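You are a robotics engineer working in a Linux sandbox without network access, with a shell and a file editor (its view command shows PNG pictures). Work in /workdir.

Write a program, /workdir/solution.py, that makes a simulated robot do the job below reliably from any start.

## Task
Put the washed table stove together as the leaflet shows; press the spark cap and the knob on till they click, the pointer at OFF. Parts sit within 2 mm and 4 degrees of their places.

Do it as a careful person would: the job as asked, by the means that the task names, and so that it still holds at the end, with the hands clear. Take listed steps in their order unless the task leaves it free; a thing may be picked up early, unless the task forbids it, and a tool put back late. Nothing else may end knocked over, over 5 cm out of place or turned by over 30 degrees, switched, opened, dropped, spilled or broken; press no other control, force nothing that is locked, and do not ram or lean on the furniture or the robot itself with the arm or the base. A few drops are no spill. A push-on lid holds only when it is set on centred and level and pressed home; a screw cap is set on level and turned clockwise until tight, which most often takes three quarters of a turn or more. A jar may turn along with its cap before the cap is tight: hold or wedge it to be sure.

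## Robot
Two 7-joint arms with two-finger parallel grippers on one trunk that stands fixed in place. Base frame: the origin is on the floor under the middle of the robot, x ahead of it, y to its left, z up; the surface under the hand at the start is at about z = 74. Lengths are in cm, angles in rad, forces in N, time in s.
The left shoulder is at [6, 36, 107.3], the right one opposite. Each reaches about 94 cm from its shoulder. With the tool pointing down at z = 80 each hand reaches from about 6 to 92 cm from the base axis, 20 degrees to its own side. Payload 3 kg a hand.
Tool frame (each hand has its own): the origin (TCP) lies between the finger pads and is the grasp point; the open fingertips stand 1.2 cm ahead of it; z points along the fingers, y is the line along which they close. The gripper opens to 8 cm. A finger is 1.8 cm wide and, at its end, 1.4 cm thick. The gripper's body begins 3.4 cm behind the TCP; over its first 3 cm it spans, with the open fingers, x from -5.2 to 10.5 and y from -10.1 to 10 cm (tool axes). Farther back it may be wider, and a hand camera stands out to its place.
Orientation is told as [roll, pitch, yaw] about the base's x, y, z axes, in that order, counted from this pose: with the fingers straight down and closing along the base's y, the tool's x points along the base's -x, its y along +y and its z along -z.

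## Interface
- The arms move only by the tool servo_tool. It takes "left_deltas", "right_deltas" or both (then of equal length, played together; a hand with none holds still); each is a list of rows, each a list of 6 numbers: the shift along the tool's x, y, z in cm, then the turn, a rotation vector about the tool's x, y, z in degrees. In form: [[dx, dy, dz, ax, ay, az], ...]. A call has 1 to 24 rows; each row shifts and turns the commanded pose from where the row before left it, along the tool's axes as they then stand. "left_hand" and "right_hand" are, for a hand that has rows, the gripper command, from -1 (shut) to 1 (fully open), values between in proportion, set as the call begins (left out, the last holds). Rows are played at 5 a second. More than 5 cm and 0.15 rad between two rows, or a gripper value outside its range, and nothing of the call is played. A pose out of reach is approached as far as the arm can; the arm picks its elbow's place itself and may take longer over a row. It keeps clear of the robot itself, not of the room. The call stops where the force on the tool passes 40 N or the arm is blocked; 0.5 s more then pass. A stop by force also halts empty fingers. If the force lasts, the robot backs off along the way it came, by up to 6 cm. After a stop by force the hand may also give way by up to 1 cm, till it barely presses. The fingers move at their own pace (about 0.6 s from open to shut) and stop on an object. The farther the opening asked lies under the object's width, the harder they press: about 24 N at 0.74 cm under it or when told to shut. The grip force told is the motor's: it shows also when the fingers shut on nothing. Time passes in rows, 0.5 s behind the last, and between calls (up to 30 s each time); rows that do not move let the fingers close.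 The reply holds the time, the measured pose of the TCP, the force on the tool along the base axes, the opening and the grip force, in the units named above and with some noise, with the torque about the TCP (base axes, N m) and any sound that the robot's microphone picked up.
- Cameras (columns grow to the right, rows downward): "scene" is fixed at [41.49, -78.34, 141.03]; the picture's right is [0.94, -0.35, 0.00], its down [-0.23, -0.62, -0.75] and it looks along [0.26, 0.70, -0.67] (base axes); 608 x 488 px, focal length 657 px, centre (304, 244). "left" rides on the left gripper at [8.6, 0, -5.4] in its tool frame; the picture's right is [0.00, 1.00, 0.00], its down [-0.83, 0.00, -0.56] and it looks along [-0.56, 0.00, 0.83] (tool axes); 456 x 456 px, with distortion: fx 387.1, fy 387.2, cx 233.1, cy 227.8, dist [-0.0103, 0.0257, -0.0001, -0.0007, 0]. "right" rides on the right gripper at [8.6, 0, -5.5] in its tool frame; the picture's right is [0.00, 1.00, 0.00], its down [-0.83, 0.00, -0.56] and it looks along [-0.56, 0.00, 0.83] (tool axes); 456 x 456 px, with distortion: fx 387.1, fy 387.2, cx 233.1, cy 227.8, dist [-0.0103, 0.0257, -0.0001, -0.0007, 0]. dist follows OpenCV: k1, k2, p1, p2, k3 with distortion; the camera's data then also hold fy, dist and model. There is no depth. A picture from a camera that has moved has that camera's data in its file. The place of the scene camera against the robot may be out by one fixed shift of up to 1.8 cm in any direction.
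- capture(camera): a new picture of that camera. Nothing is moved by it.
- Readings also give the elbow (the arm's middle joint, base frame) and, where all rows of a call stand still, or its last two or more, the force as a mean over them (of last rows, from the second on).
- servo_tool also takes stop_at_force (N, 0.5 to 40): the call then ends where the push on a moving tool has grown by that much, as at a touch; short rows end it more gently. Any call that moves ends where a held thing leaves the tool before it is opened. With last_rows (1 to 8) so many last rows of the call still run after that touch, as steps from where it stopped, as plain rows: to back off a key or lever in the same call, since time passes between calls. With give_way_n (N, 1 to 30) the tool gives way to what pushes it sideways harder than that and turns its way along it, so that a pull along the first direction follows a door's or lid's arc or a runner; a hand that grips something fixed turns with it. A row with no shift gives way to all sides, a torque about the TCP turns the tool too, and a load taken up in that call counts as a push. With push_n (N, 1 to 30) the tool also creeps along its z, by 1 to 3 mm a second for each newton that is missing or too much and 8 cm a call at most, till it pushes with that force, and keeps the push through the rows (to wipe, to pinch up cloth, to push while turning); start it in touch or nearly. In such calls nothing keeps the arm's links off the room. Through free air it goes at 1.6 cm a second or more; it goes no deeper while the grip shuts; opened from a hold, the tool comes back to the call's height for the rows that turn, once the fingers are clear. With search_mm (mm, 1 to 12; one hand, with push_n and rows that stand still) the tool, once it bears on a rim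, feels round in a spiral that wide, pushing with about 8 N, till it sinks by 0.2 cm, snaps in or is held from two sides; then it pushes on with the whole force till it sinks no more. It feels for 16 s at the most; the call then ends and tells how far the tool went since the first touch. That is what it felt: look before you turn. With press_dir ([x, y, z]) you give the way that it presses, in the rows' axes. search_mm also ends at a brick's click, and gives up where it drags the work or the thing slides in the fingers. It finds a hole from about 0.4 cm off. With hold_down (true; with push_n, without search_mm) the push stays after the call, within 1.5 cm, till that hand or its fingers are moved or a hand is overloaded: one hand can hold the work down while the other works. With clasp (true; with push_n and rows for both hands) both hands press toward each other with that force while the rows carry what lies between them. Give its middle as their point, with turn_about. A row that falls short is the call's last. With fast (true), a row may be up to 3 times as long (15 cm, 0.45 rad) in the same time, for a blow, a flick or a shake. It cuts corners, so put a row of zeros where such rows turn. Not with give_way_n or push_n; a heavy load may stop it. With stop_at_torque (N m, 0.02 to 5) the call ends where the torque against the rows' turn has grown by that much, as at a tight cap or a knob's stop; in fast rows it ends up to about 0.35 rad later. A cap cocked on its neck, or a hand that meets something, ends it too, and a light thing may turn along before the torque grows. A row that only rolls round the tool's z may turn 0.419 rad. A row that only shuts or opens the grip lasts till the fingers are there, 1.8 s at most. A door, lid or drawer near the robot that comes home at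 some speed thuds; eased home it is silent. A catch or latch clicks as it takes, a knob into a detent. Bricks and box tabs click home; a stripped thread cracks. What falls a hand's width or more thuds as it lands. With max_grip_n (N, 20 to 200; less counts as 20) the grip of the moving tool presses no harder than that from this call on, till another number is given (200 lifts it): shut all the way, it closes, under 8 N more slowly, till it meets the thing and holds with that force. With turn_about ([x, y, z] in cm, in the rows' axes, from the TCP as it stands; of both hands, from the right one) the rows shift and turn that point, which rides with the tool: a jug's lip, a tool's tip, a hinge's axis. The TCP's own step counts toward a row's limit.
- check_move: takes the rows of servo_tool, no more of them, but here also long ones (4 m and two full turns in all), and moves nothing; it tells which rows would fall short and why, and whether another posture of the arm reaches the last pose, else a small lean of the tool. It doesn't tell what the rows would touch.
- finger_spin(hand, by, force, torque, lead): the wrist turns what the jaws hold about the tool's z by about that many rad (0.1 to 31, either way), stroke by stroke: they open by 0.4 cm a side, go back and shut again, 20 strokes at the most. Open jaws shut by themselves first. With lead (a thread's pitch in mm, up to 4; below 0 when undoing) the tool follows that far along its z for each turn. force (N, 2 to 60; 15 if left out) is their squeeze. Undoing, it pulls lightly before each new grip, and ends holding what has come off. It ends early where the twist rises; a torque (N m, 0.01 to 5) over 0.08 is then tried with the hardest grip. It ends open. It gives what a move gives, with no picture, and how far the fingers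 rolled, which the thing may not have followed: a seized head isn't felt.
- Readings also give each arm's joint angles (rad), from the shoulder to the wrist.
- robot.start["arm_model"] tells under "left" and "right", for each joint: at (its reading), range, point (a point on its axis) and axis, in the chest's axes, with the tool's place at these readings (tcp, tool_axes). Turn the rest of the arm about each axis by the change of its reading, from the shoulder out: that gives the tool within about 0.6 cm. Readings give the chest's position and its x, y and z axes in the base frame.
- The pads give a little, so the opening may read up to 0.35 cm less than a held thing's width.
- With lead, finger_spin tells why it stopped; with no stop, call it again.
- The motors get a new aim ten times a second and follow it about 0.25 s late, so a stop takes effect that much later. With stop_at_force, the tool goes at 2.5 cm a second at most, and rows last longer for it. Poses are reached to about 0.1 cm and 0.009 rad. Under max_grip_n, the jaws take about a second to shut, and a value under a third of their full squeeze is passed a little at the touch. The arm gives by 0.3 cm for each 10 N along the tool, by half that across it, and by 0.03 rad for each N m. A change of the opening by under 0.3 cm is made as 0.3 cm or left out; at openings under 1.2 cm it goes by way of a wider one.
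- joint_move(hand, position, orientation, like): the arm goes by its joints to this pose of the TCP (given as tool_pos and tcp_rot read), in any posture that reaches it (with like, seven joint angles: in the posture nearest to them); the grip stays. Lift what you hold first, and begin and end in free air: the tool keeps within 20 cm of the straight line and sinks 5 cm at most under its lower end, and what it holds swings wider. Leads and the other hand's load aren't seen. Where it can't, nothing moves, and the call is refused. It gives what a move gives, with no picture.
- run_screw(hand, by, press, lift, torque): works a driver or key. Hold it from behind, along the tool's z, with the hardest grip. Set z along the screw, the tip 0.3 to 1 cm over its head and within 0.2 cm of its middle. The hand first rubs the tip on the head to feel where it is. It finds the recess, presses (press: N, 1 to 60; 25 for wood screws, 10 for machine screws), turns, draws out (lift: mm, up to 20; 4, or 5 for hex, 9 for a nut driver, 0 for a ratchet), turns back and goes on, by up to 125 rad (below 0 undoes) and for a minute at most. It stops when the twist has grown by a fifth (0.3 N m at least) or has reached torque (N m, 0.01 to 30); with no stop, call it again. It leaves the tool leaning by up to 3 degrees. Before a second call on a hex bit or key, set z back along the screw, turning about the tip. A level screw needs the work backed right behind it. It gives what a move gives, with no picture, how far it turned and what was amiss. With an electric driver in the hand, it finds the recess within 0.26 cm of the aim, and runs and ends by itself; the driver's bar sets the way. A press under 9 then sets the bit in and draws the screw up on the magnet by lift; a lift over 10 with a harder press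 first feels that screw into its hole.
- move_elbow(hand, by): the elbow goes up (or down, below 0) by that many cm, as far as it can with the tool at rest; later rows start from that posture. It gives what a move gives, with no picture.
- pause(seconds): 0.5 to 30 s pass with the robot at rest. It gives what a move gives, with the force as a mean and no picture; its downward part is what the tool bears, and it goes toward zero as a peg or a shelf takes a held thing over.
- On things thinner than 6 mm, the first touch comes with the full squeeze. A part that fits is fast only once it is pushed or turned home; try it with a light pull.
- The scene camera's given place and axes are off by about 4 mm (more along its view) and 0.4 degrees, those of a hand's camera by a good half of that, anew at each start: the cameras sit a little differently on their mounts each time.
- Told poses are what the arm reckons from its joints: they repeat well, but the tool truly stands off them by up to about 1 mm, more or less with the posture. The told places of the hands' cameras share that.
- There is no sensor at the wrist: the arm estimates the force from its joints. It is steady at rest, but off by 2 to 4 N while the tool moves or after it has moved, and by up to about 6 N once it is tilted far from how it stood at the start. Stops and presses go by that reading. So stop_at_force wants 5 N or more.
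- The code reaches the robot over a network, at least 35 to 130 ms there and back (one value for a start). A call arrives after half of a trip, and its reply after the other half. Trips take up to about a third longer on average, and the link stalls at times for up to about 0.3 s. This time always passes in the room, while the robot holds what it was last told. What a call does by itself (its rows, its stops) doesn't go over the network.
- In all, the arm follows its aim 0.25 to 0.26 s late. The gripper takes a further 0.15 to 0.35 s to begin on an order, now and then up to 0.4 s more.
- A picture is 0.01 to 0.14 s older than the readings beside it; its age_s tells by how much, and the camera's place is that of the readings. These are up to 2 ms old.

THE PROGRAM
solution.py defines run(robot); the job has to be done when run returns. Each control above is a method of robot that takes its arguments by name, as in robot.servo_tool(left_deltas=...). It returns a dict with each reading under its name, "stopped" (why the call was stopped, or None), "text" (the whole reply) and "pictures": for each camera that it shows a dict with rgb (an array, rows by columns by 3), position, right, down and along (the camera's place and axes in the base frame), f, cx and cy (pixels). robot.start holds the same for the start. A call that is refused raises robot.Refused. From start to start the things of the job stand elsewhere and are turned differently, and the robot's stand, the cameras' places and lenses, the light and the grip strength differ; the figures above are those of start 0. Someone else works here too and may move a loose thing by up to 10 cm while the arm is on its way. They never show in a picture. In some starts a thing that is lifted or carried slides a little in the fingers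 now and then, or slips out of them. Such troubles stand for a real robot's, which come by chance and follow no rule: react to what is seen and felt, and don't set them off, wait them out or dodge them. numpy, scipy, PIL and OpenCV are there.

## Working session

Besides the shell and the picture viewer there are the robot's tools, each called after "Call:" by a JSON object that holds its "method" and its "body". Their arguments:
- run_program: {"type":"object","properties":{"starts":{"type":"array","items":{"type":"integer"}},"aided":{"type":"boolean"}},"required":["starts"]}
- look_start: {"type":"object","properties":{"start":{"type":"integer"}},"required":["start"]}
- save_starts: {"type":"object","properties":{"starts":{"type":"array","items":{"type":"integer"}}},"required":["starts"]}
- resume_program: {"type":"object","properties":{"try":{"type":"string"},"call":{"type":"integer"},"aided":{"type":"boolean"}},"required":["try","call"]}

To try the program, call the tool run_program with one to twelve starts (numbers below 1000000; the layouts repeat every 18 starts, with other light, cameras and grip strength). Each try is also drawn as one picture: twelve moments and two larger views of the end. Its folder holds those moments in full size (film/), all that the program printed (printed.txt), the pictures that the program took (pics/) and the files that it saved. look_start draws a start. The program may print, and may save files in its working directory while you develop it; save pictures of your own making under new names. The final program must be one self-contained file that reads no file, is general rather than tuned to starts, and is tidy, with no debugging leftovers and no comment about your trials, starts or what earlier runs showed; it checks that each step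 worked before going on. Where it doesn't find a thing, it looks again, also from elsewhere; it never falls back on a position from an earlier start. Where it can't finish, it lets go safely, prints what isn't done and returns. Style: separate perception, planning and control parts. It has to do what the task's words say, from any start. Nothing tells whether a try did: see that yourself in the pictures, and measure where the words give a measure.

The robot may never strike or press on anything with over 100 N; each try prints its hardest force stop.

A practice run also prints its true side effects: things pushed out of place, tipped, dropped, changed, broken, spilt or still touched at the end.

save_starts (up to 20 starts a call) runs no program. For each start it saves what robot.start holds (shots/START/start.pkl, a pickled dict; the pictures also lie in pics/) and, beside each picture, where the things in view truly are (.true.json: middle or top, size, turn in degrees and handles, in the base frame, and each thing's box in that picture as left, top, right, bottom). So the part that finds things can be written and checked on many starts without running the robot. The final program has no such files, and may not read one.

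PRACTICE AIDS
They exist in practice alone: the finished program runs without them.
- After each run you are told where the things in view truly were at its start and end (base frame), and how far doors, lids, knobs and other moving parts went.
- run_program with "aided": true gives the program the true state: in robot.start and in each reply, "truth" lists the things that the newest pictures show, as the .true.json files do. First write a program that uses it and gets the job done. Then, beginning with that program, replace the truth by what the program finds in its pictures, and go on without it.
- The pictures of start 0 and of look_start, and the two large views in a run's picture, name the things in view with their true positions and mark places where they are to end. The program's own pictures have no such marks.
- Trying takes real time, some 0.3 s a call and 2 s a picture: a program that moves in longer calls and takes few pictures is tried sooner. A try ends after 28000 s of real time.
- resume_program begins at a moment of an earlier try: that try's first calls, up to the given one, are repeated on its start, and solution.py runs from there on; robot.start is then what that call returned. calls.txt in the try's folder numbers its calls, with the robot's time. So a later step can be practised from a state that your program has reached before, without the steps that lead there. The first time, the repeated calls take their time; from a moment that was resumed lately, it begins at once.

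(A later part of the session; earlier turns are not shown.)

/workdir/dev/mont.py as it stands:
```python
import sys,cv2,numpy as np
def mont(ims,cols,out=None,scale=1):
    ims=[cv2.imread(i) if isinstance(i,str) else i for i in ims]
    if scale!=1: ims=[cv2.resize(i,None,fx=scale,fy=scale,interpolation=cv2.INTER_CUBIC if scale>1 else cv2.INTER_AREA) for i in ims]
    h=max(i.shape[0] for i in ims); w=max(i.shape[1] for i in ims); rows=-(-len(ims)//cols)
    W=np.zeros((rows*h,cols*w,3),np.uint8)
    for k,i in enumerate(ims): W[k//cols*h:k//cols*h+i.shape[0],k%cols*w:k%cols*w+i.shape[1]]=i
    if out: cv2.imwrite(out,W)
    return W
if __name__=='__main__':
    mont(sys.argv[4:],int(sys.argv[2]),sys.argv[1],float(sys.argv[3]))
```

View /workdir/dev/m1.png

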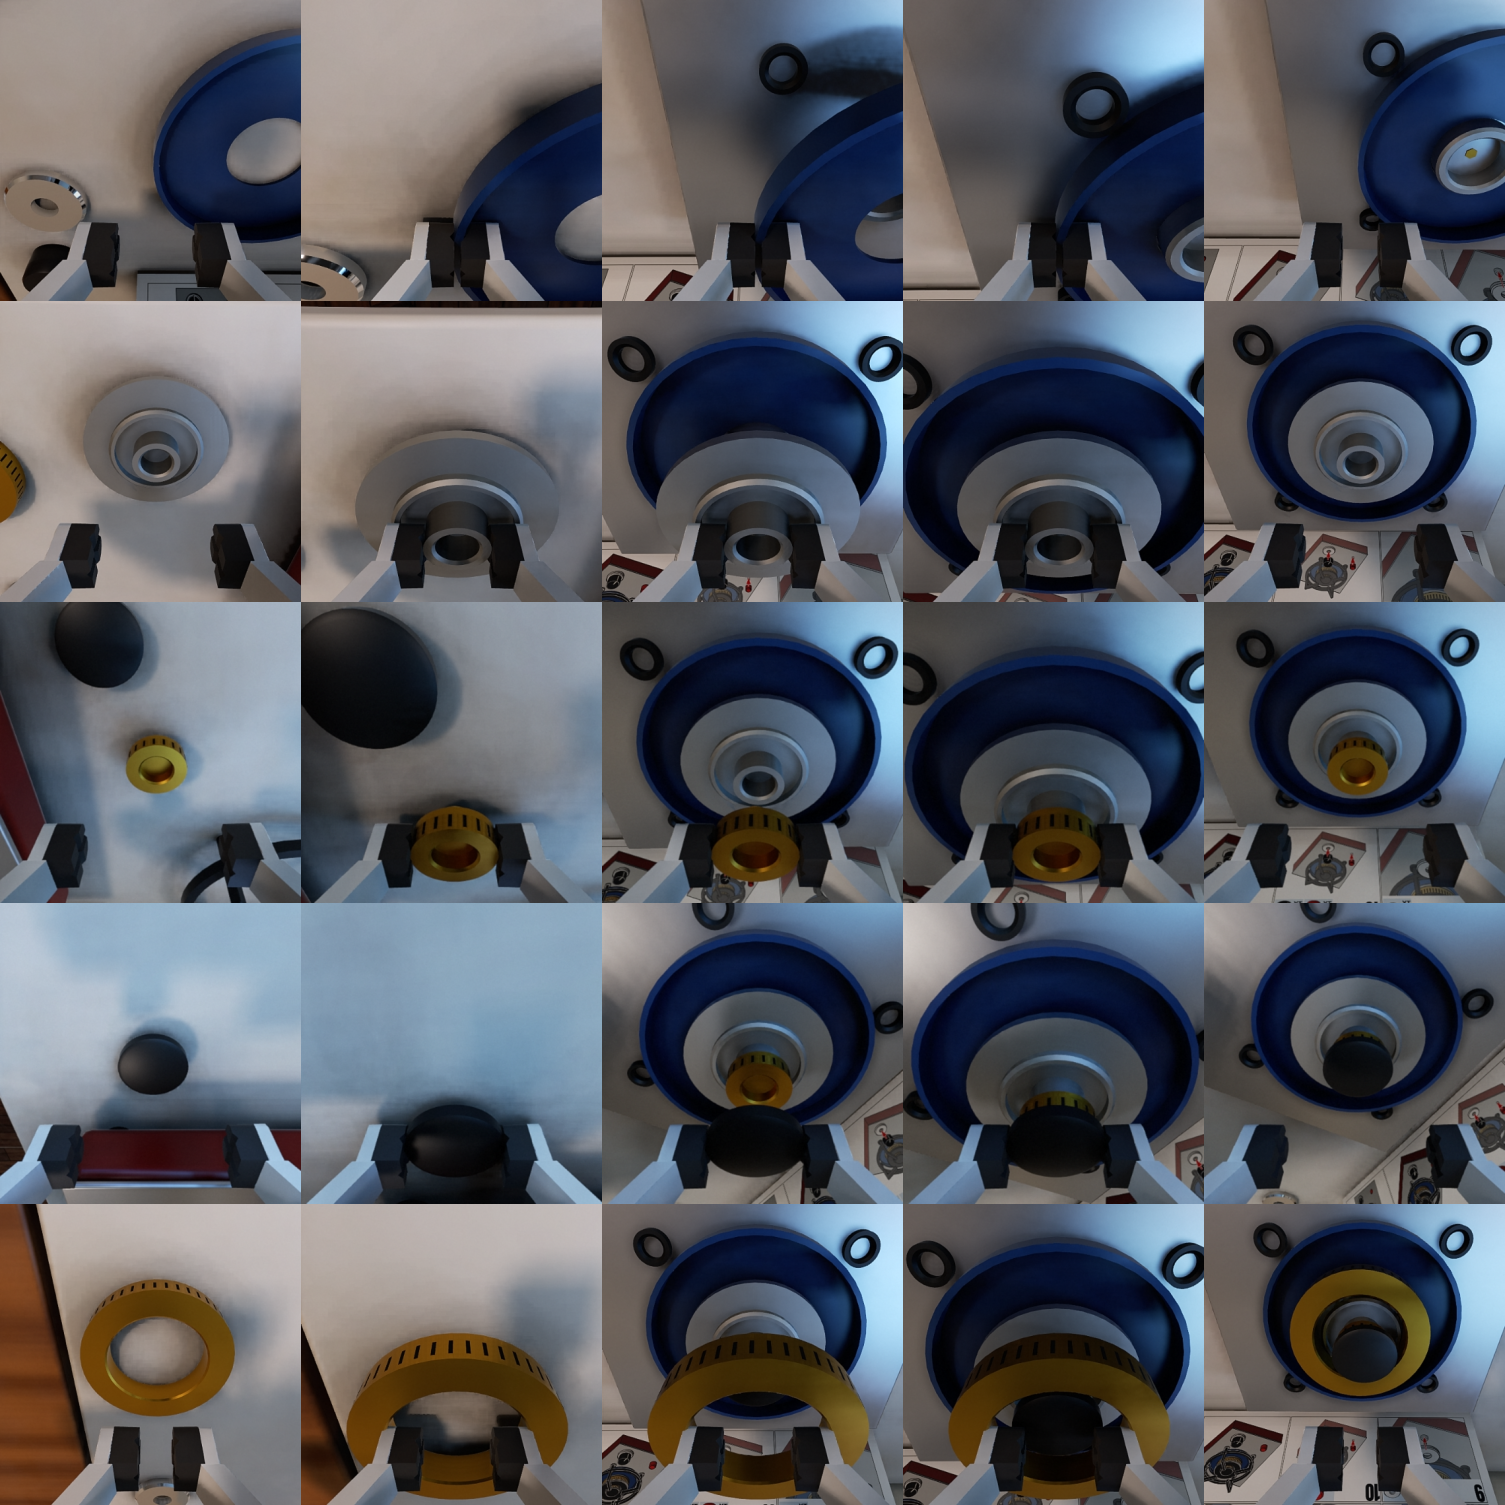

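View /workdir/dev/m2.png

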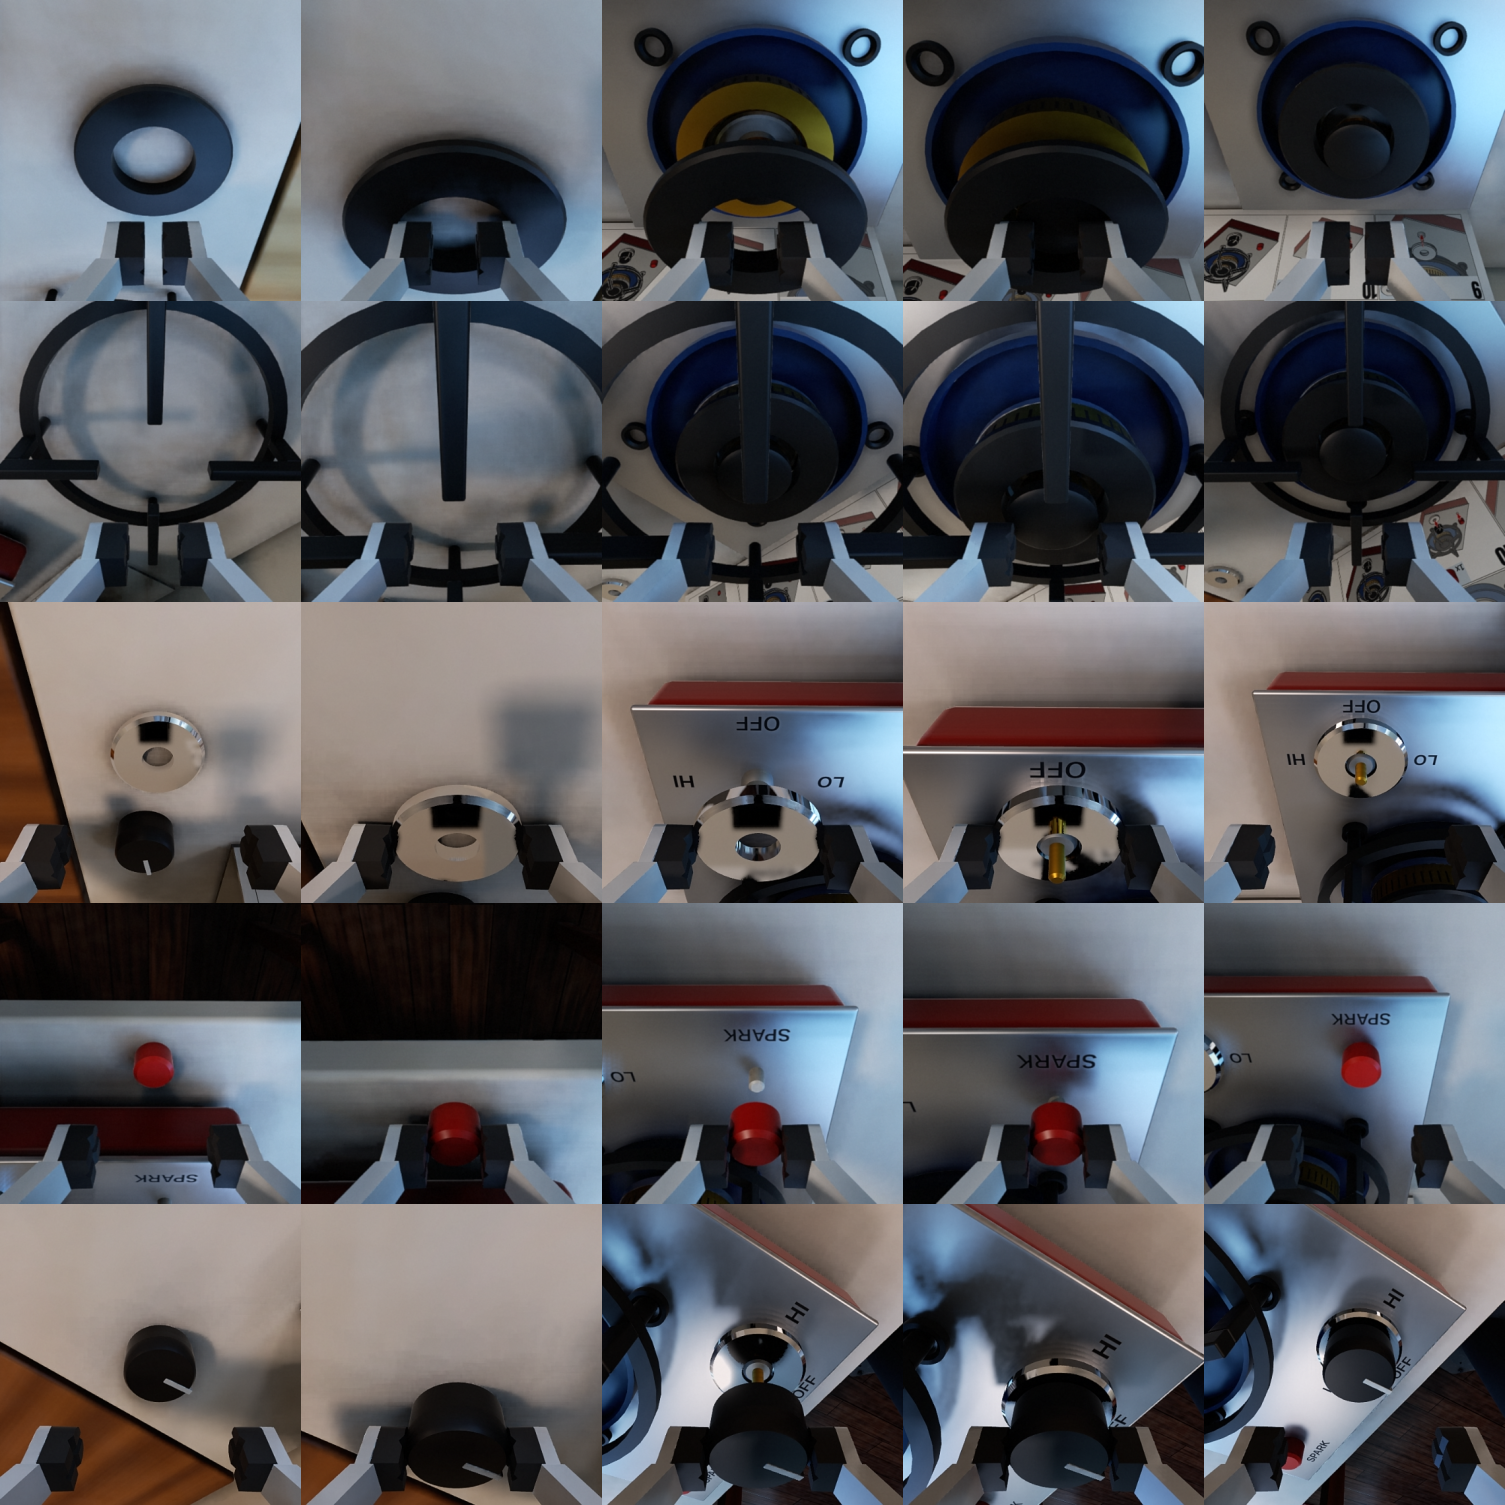

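```bash
cd /workdir; python3 - <<'E'
import cv2,json,sys
sys.path.insert(0,'dev')
from mont import mont
ims=[]
for s in (11,12,13,16,9,2):
    for c in ('scene','right'):
        im=cv2.imread(f'shots/{s}/pics/000_{c}.png')
        T=[t for t in json.load(open(f'shots/{s}/pics/000_{c}.true.json'))['things'] if t['name']=='stove knob']
        if not T: continue
        l,t,r,b=T[0]['box']; cx,cy=(l+r)//2,(t+b)//2
        im=cv2.copyMakeBorder(im,150,150,150,150,0)[int(cy)+30:int(cy)+270,int(cx)+30:int(cx)+270]
        im=cv2.resize(im,None,fx=1.6,fy=1.6,interpolation=cv2.INTER_CUBIC)
        im=(255*(im/255.)**0.7).astype('uint8')
        if c=='right': im=im[::-1,::-1].copy()
        cv2.putText(im,f'{s} {c}',(5,20),0,0.6,(0,255,255),2); ims.append(im)
mont(ims,4,'dev/m1.png')
E
```

```text
(no output)
```

View /workdir/dev/m1.png

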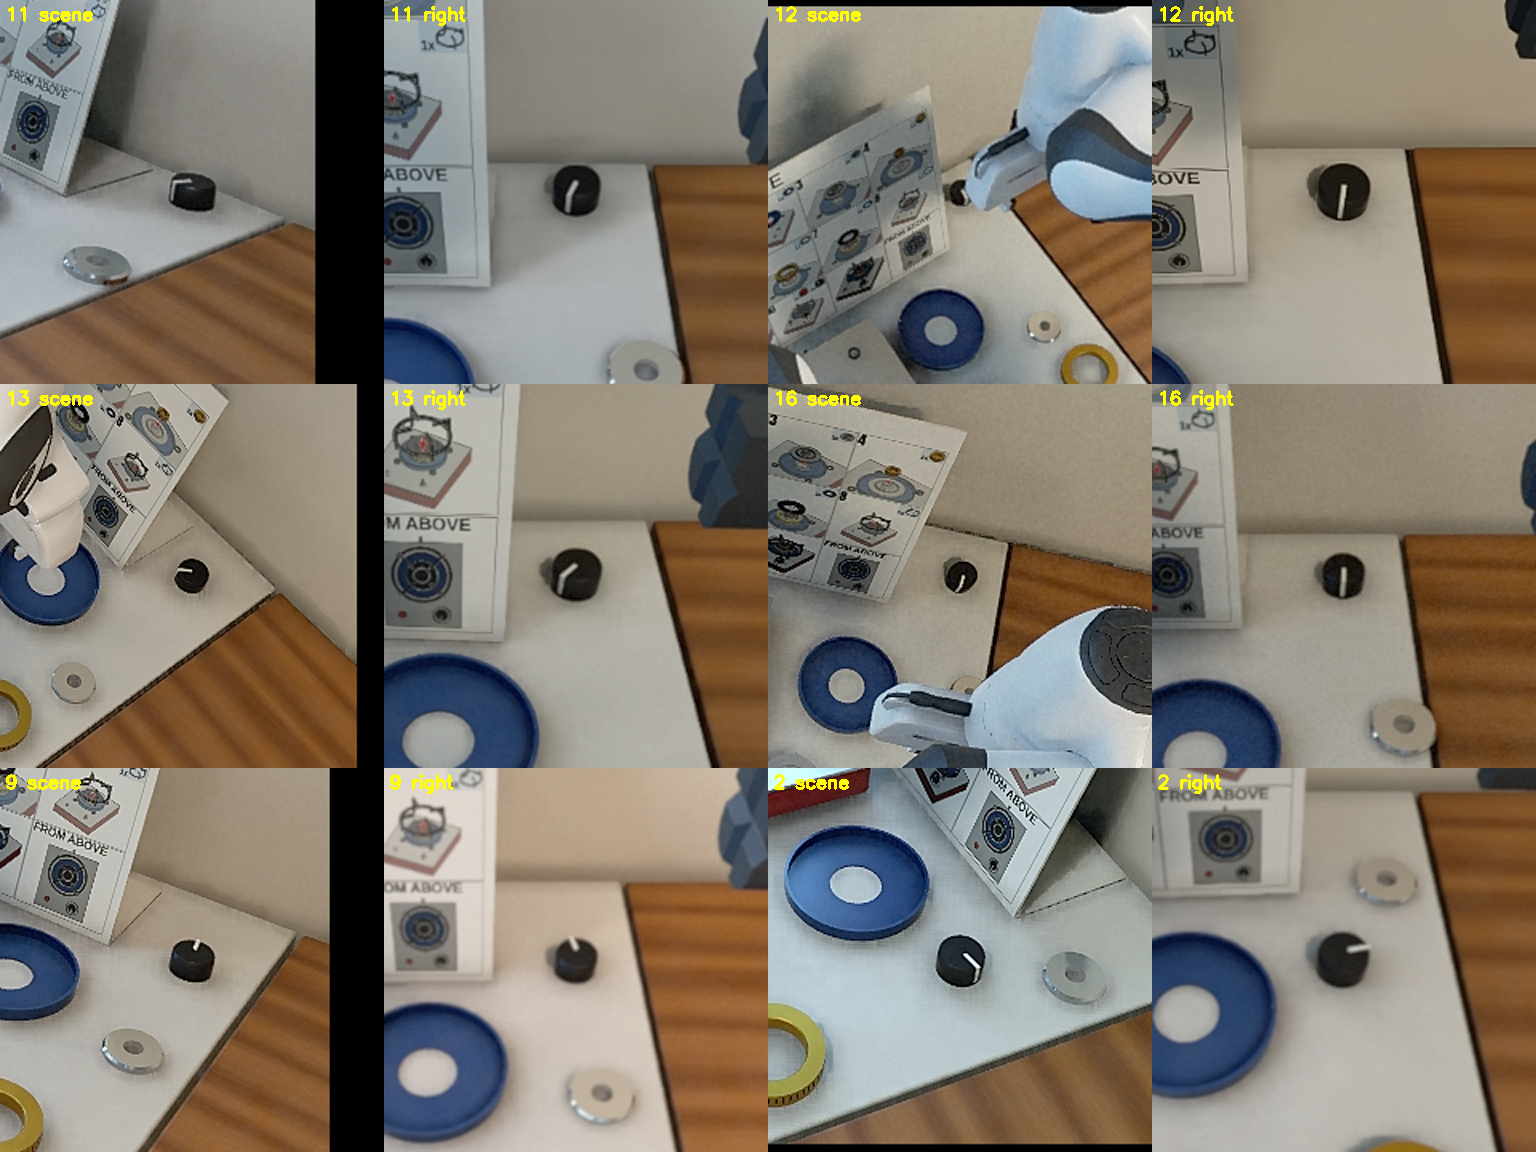

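```bash
cd /workdir; cat dev/t2.py; echo ------; cat dev/t3.py; echo ------; cat dev/t4.py; echo -----; cat dev/e5.py; ls runs/003_start0 runs/002_start0 | head -80
```

```text
from vis0 import *; from mont import mont
D='../runs/003_start0/'
vs=[V(D+n,'right') for n in ['stove_0','stove_1','stove_2','stove_3','stove_4','stove_5','collar_a','collar_b','spindle_a','spindle_b','spindle_c','stem_b']]+[V(D+f'stoveL_{i}','left') for i in range(6)]
x0=dict(X=71.0,Y=-4.02,Z=79.0,yaw=-0.003,s=5.52,so=0.9,si=0.52,sc=0.15,sh=0.45,co=2.28,ci=1.65,ch=1.1,cc=0.15,cci=0.1,px=-11.85,py=-5.2,bo=0.8,bh=0.65,bc=0.15,po=0.3,ph=2.0,pc=0.08,tx=-12.0,ty=5.8,to=0.4,th=1.2,tc=0.08)
prior={'*':0.15,'yaw':0.01}
for h in 'rl':
    for i in range(7): x0[h+str(i)]=0; prior[h+str(i)]=0.2 if i<3 else 0.004
for k in range(len(vs)):
    for i in range(3): x0[f'v{k}_{i}']=0; prior[f'v{k}_{i}']=0.004
for k,v in enumerate(vs): v.k=k
def build(p,v):
    v.set(np.array([p[v.hand[0]+str(i)] for i in range(7)])); v.C=v.C+[p[f'v{v.k}_{i}'] for i in range(3)]
    R=Rot.from_euler('z',p['yaw']).as_matrix(); O=lambda a,b:np.array([p['X'],p['Y'],p['Z']])+R@[a,b,0]
    S=[]
    for a in(-1,1):
        for b in(-1,1): S.append(([(p['so'],0),(p['so'],p['sh']),(p['si']+p['sc'],p['sh']),(p['si'],p['sh']-p['sc']),(p['si'],0)],O(a*p['s'],b*p['s']),[0,1,3,4]))
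    S.append(([(p['co'],0),(p['co'],p['ch']-p['cc']),(p['co']-p['cc'],p['ch']),(p['ci']+p['cci'],p['ch']),(p['ci'],p['ch']-p['cci']),(p['ci'],0)],O(0,0),[0,1,2,3,4,5]))
    S.append(([(p['bo'],0),(p['bo'],p['bh']-p['bc']),(p['bo']-p['bc'],p['bh']),(p['po'],p['bh']),(p['po'],p['ph']-p['pc']),(p['po']-p['pc'],p['ph']),(0,p['ph'])],O(p['px'],p['py']),[0,1,2,3,5]))
    S.append(([(p['to'],0),(p['to'],p['th']-p['tc']),(p['to']-p['tc'],p['th']),(0,p['th'])],O(p['tx'],p['ty']),[0,1,2]))
    return S
free=dict(prior); prior.update({k:0.001 for k in "so si sc sh co ci ch cc cci bo bh bc po ph pc to th tc".split()}); x,sd=solve(vs,build,x0,prior,rngs=(6,5,4,3,3,2)); x,sd=solve(vs,build,x,free,rngs=(2,2,1.5,1.5,1.5))
print({k:round(float(v),4) for k,v in x.items() if k[0]!='v'})
print(np.round([[x[f'v{k}_{i}'] for i in range(3)] for k in range(len(vs))],2).tolist())
pickle.dump(x,open('cal0.pkl','wb'))
def crop(v,P,half):
    uv,ok,w,off=v.last; c=v.proj(np.array(P)); v2=V.__new__(V); v2.rgb=v.rgb; v2.last=(uv,ok&(np.abs(uv-c).max(1)<half),w,off); return overlay(v2,300,8)
O=np.array([x['X'],x['Y'],x['Z']+0.6])
mont([crop(vs[6],O,70),crop(vs[7],O,80),crop(vs[6],O+[-5.6,-5.6,0],40),crop(vs[8],O+[-5.6,-5.6,0],40),crop(vs[8],O+[-12,-5.2,0],40),crop(vs[9],O+[-12,-5.2,0.5],45),crop(vs[10],O+[-12,-5.2,0.5],45),crop(vs[11],O+[-12,6,0],35)],4,'m1.png')
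------
from vis0 import *; from mont import mont
import sys
D='../runs/003_start0/'
cal=pickle.load(open('cal0.pkl','rb'))
def L(n,h):
    v=V(D+n,h); v.set(np.array([cal[h[0]+str(i)] for i in range(7)])); return v
# name: views, xy, params, profile fn, used vertices
M={
'dish':(['dish_a','dish_b'],'right',(73.1,-25.1),dict(R=6.6,H=1.4,ri=6.3,t=0.25,h=2.36),lambda p:[(p['h'],0),(p['R'],0),(p['R'],p['H']),(p['ri'],p['H']),(p['ri'],p['t']),(p['h'],p['t']),(p['h'],0)],[0,1,2,3,4,5]),
'body':(['body_a','body_b'],'right',(57.6,-26.2),dict(R=4.2,a=1.0,b=1.5,ro=2.65,ri=2.35,c=1.9,rc=0.12,to=1.25,ti=0.8,tc=0.12,H=2.9),lambda p:[(1.6,0),(1.6,p['a']),(p['R'],p['a']),(p['R'],p['b']),(p['ro'],p['b']),(p['ro'],p['c']-p['rc']),(p['ro']-p['rc'],p['c']),(p['ri'],p['c']),(p['ri'],p['b']),(p['to'],p['b']),(p['to'],p['H']),(p['ti']+p['tc'],p['H']),(p['ti'],p['H']-p['tc']),(p['ti'],0)],[2,3,4,5,6,7,8,9,10,11,12]),
'lcrown':(['lcrown_a','lcrown_b'],'right',(60.5,-39.5),dict(R=4.2,H=1.5,ri=2.7,c=0.15),lambda p:[(p['ri'],0),(p['R'],0),(p['R'],p['H']),(p['ri']+p['c'],p['H']),(p['ri'],p['H']-p['c']),(p['ri'],0)],[0,1,2,3,4]),
'bezel':(['bezel_a','bezel_b','knob_a','knob_b'],'right',(77,-38.7),dict(R=2.6,H=0.7,ri=0.86,c=0.3,cz=0.25),lambda p:[(p['ri'],0),(p['R'],0),(p['R'],p['H']-p['cz']),(p['R']-p['c'],p['H']),(p['ri'],p['H']),(p['ri'],0)],[0,1,2,3,4]),
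'knob':(['bezel_a','bezel_b','knob_a','knob_b'],'right',(83.7,-39.4),dict(R=2.0,H=2.15,c=0.2,R2=1.95),lambda p:[(p['R'],0),(p['R2'],p['H']-p['c']),(p['R2']-p['c'],p['H']),(0,p['H'])],[0,1,2]),
'scrown':(['scrown_a','scrown_b','disc_a','disc_b'],'left',(66.2,13.8),dict(R=1.65,H=2.0,a=1.0,s=0.75,ri=0.85,c=0.12,d=1.2),lambda p:[(p['s'],0),(p['s'],p['a']),(p['R'],p['a']),(p['R'],p['H']),(p['ri']+p['c'],p['H']),(p['ri'],p['H']-p['c']),(p['ri'],p['d']),(0,p['d'])],[0,2,3,4,5,6]),
'disc':(['scrown_a','scrown_b','disc_a','disc_b','cap_b'],'left',(60,11.3),dict(R=1.9,a=0.5,b=0.95),lambda p:[(0.8,0),(0.8,p['a']),(p['R'],p['a']),(p['R'],p['b']),(1.0,1.13),(0,1.2)],[2,3]),
'ring':(['ring_a','ring_b'],'left',(58.9,28.3),dict(R=4.4,a=0.5,H=1.1,ri=2.35,c=0.15),lambda p:[(p['ri'],0),(2.65,0),(2.65,p['a']),(p['R'],p['a']),(p['R'],p['H']-p['c']),(p['R']-p['c'],p['H']),(p['ri'],p['H']),(p['ri'],0)],[0,3,4,5,6]),
'cap':(['cap_a','cap_b'],'left',(52.5,1.2),dict(R=1.1,H=1.6,c=0.2),lambda p:[(p['R'],0),(p['R'],p['H']-p['c']),(p['R']-p['c'],p['H']),(0,p['H'])],[0,1,2]),
}
ims=[]
for k in sys.argv[1:]:
    ns,h,xy,g,f,use=M[k]; vs=[L(n,h) for n in ns]
    x0=dict(g,Z=74.0)
    for i,v in enumerate(vs): v.k=i; x0[f'x{i}'],x0[f'y{i}']=xy if (k,i)!=('lcrown',1) else (63,-37.7)
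    pr={'*':0.001}; pr.update({n:0.3 for n in x0 if n[0] in 'xy'})
    same=k!='lcrown'
    B=lambda p,v:[(f(p),np.array([p[f'x{v.k*(not same)}'],p[f'y{v.k*(not same)}'],p['Z']]),use)]
    x,_=solve(vs,B,x0,pr,rngs=(5,4,3),verbose=False); pr['*']=0.1; pr['Z']=0.002
    x,_=solve(vs,B,x,pr,rngs=(4,3,3,2,2,1.5))
    print(k,{a:round(float(b),3) for a,b in x.items() if a[0] not in 'xy' or a[1]=='0'})
    ims+=[overlay(vs[0],330,6),overlay(vs[1],330,6)]
mont(ims,6,'m1.png')
------
import sys; exec(open('../src/a_geometry.py').read())
from vis0 import V,edges,fingers,overlay; from mont import mont; import pickle
cal=pickle.load(open('cal0.pkl','rb'))
def L(n,h):
    v=V(n,h); v.set(np.array([cal[h[0]+str(i)] for i in range(7)])); return v
def support(p):
    s=Shape().turned([(p['ri'],p['z0']),(p['ro'],p['z0']),(p['ro'],p['z1']),(p['ri'],p['z1']),(p['ri'],p['z0'])],[0,1,2,3])
    for k in range(4):
        F=spin(np.pi/4+k*np.pi/2)
        s.box((p['tip'],-p['aw'],p['az']),(p['end'],p['aw'],p['H']),F,'xyz')
        s.box((7.78-p['pr'],-p['pw'],p['z1']),(7.78+p['pr'],p['pw'],p['az']),F,'z')
        s.turned([(p['fr']-0.1,0),(p['fr'],0.1),(p['fr'],p['z0'])],[0],at=carry(F,(7.78,0,0))[:2])
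    return s
vs=[L('../runs/003_start0/pan_'+k,'left') for k in 'abc']
p=dict(X=80.3,Y=24.2,yaw=np.radians(-3),ri=7.4,ro=8.2,z0=1.9,z1=2.6,tip=3.5,end=8.2,aw=0.3,az=5.3,H=6.1,pr=0.4,pw=0.3,fr=0.45)
p.update(eval(sys.argv[1]) if len(sys.argv)>1 else {})
from scipy.optimize import minimize
from scipy.ndimage import map_coordinates
def cost(p,sig,draw=False):
    s=support(p); T=pose_of((p['X'],p['Y'],74),(0,0,p['yaw'])); tot=0;n=0
    for v in vs:
        P,t=s.outline(carry(inverse(T),v.C)); uv=v.proj(carry(T,P)); t=unit(v.proj(carry(T,P+0.01*t))-uv)
        if sig not in v.G:
            g=cv2.GaussianBlur(v.img.mean(2),(0,0),sig); v.G[sig]=(cv2.Sobel(g,-1,1,0),cv2.Sobel(g,-1,0,1))
        gx,gy=[map_coordinates(G,[uv[:,1],uv[:,0]],order=1) for G in v.G[sig]]
        w=np.abs(gx*t[:,1]-gy*t[:,0]); tot+=w.sum(); n+=len(w); v.last=(uv,np.ones(len(uv),bool),w,None)
    return -tot/n
for v in vs: v.G={}
for sig,st in((2,0.1),(1.2,0.05),(0.6,0.02)):
    best=cost(p,sig)
    for it in range(6):
        for k in p:
            for d in(-1,1):
                q=dict(p); q[k]+=d*st*(0.1 if k=='yaw' else 1); c=cost(q,sig)
                if c<best: best,p=c,q
cost(p,0.6); print({k:round(float(v),3) for k,v in p.items()})
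mont([overlay(v,520,8) for v in vs],3,'m1.png')
-----
def run(robot):
    b=Bot2(robot); h='left'; N='pan support'
    def test(tag,off,yaw,z,pre,shut):
        c,a=b.truth(N,h); a=np.radians((a+45)%90); print(tag,np.degrees(a))
        Q=Rot.from_euler('z',a).as_matrix(); p=c*[1,1,0]+Q@[*off,z]; R=down(np.degrees(a)+yaw)
        b.via(h,p+[0,0,8],R,grip=pre); b.go(h,[(p,R)],step=0.5,stop_at_force=8); b.show(h,'at')
        b.still(h,6,shut); b.show(h,'grip'); b.shot(h,tag+'1')
        b.go(h,[(p+[0,0,5],R)],step=1); b.show(h,'lift'); b.shot(h,tag+'2'); b.truth(N,h)
        b.go(h,[(p+[-12,0,5],R),(p+[0,0,5],R)]); b.show(h,'shake'); b.last=robot.pause(seconds=10); b.truth(N,h)
        b.go(h,[(p+[0,0,0.1],R)],step=1,stop_at_force=10); b.still(h,5,pre); b.go(h,[(p+[0,0,10],R)]); b.truth(N,h)
    test('in',(0,0),0,80.0,-0.5,0.2)
    test('arm',(-3.8,0),0,80.0,-0.3,-1)
    test('ring',(-5.5,5.5),45,76.5,-0.3,-1)
    b.via(h,[42,24,80],down(0),grip=-1)
    for yaw,ks in((0,[-3.8,-1.5,0.3,1,2,3,5,7,10,14]),(90,[-4.2,-3.4,-2.6,-2,-1.4,-0.7,0.3,1,3,6])):
        for k in ks:
            x0=36 if yaw and k>0 else 41
            p=np.array([x0,24,74-3.4-k]); a=b.aim[h][0]
            b.go(h,[([x0,24,a[2]],None),([x0,24,a[2]],down(yaw)),(p,down(yaw))]); b.go(h,[(p+[11,0,0],down(yaw))],step=0.5,stop_at_force=7); print(yaw,k,b.last[h+'_tool_pos'],b.last[h+'_ft_force'])
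        b.go(h,[([36,24,b.aim[h][0][2]],None),([36,24,80],None)])
runs/002_start0:
calls.txt
film
film.png
leaf_0_-15.pkl
leaf_0_-15.png
leaf_0_-5.pkl
leaf_0_-5.png
leaf_0_15.pkl
leaf_0_15.png
leaf_0_5.pkl
leaf_0_5.png
leaf_1_-15.pkl
leaf_1_-15.png
leaf_1_-5.pkl
leaf_1_-5.png
leaf_1_15.pkl
leaf_1_15.png
leaf_1_5.pkl
leaf_1_5.png
leaf_2_-15.pkl
leaf_2_-15.png
leaf_2_-5.pkl
leaf_2_-5.png
leaf_2_15.pkl
leaf_2_15.png
leaf_2_5.pkl
leaf_2_5.png
leaf_all.pkl
leaf_all.png
pics
printed.txt
solution.py

runs/003_start0:
bezel_a.pkl
bezel_a.png
bezel_b.pkl
bezel_b.png
body_a.pkl
body_a.png
body_b.pkl
body_b.png
calls.txt
cap_a.pkl
cap_a.png
cap_b.pkl
cap_b.png
collar_a.pkl
collar_a.png
collar_b.pkl
collar_b.png
disc_a.pkl
disc_a.png
disc_b.pkl
disc_b.png
dish_a.pkl
dish_a.png
dish_b.pkl
dish_b.png
film
film.png
knob_a.pkl
knob_a.png
knob_b.pkl
knob_b.png
lcrown_a.pkl
lcrown_a.png
lcrown_b.pkl
lcrown_b.png
pan_a.pkl
pan_a.png
pan_b.pkl
pan_b.png
pan_c.pkl
pan_c.png
pics
printed.txt
ring_a.pkl
ring_a.png
```

```bash
cd /workdir; python3 - <<'E'
import cv2,sys
sys.path.insert(0,'dev')
from mont import mont
ims=[]
for s in range(18):
    for c in ('left','right'):
        im=cv2.imread(f'shots/{s}/pics/000_{c}.png')[::-1,::-1].copy(); cv2.putText(im,f'{s}{c[0]}',(5,30),0,1,(0,255,255),2); ims.append(im)
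mont(ims,8,'dev/m1.png',0.48)
E
```

```text
(no output)
```

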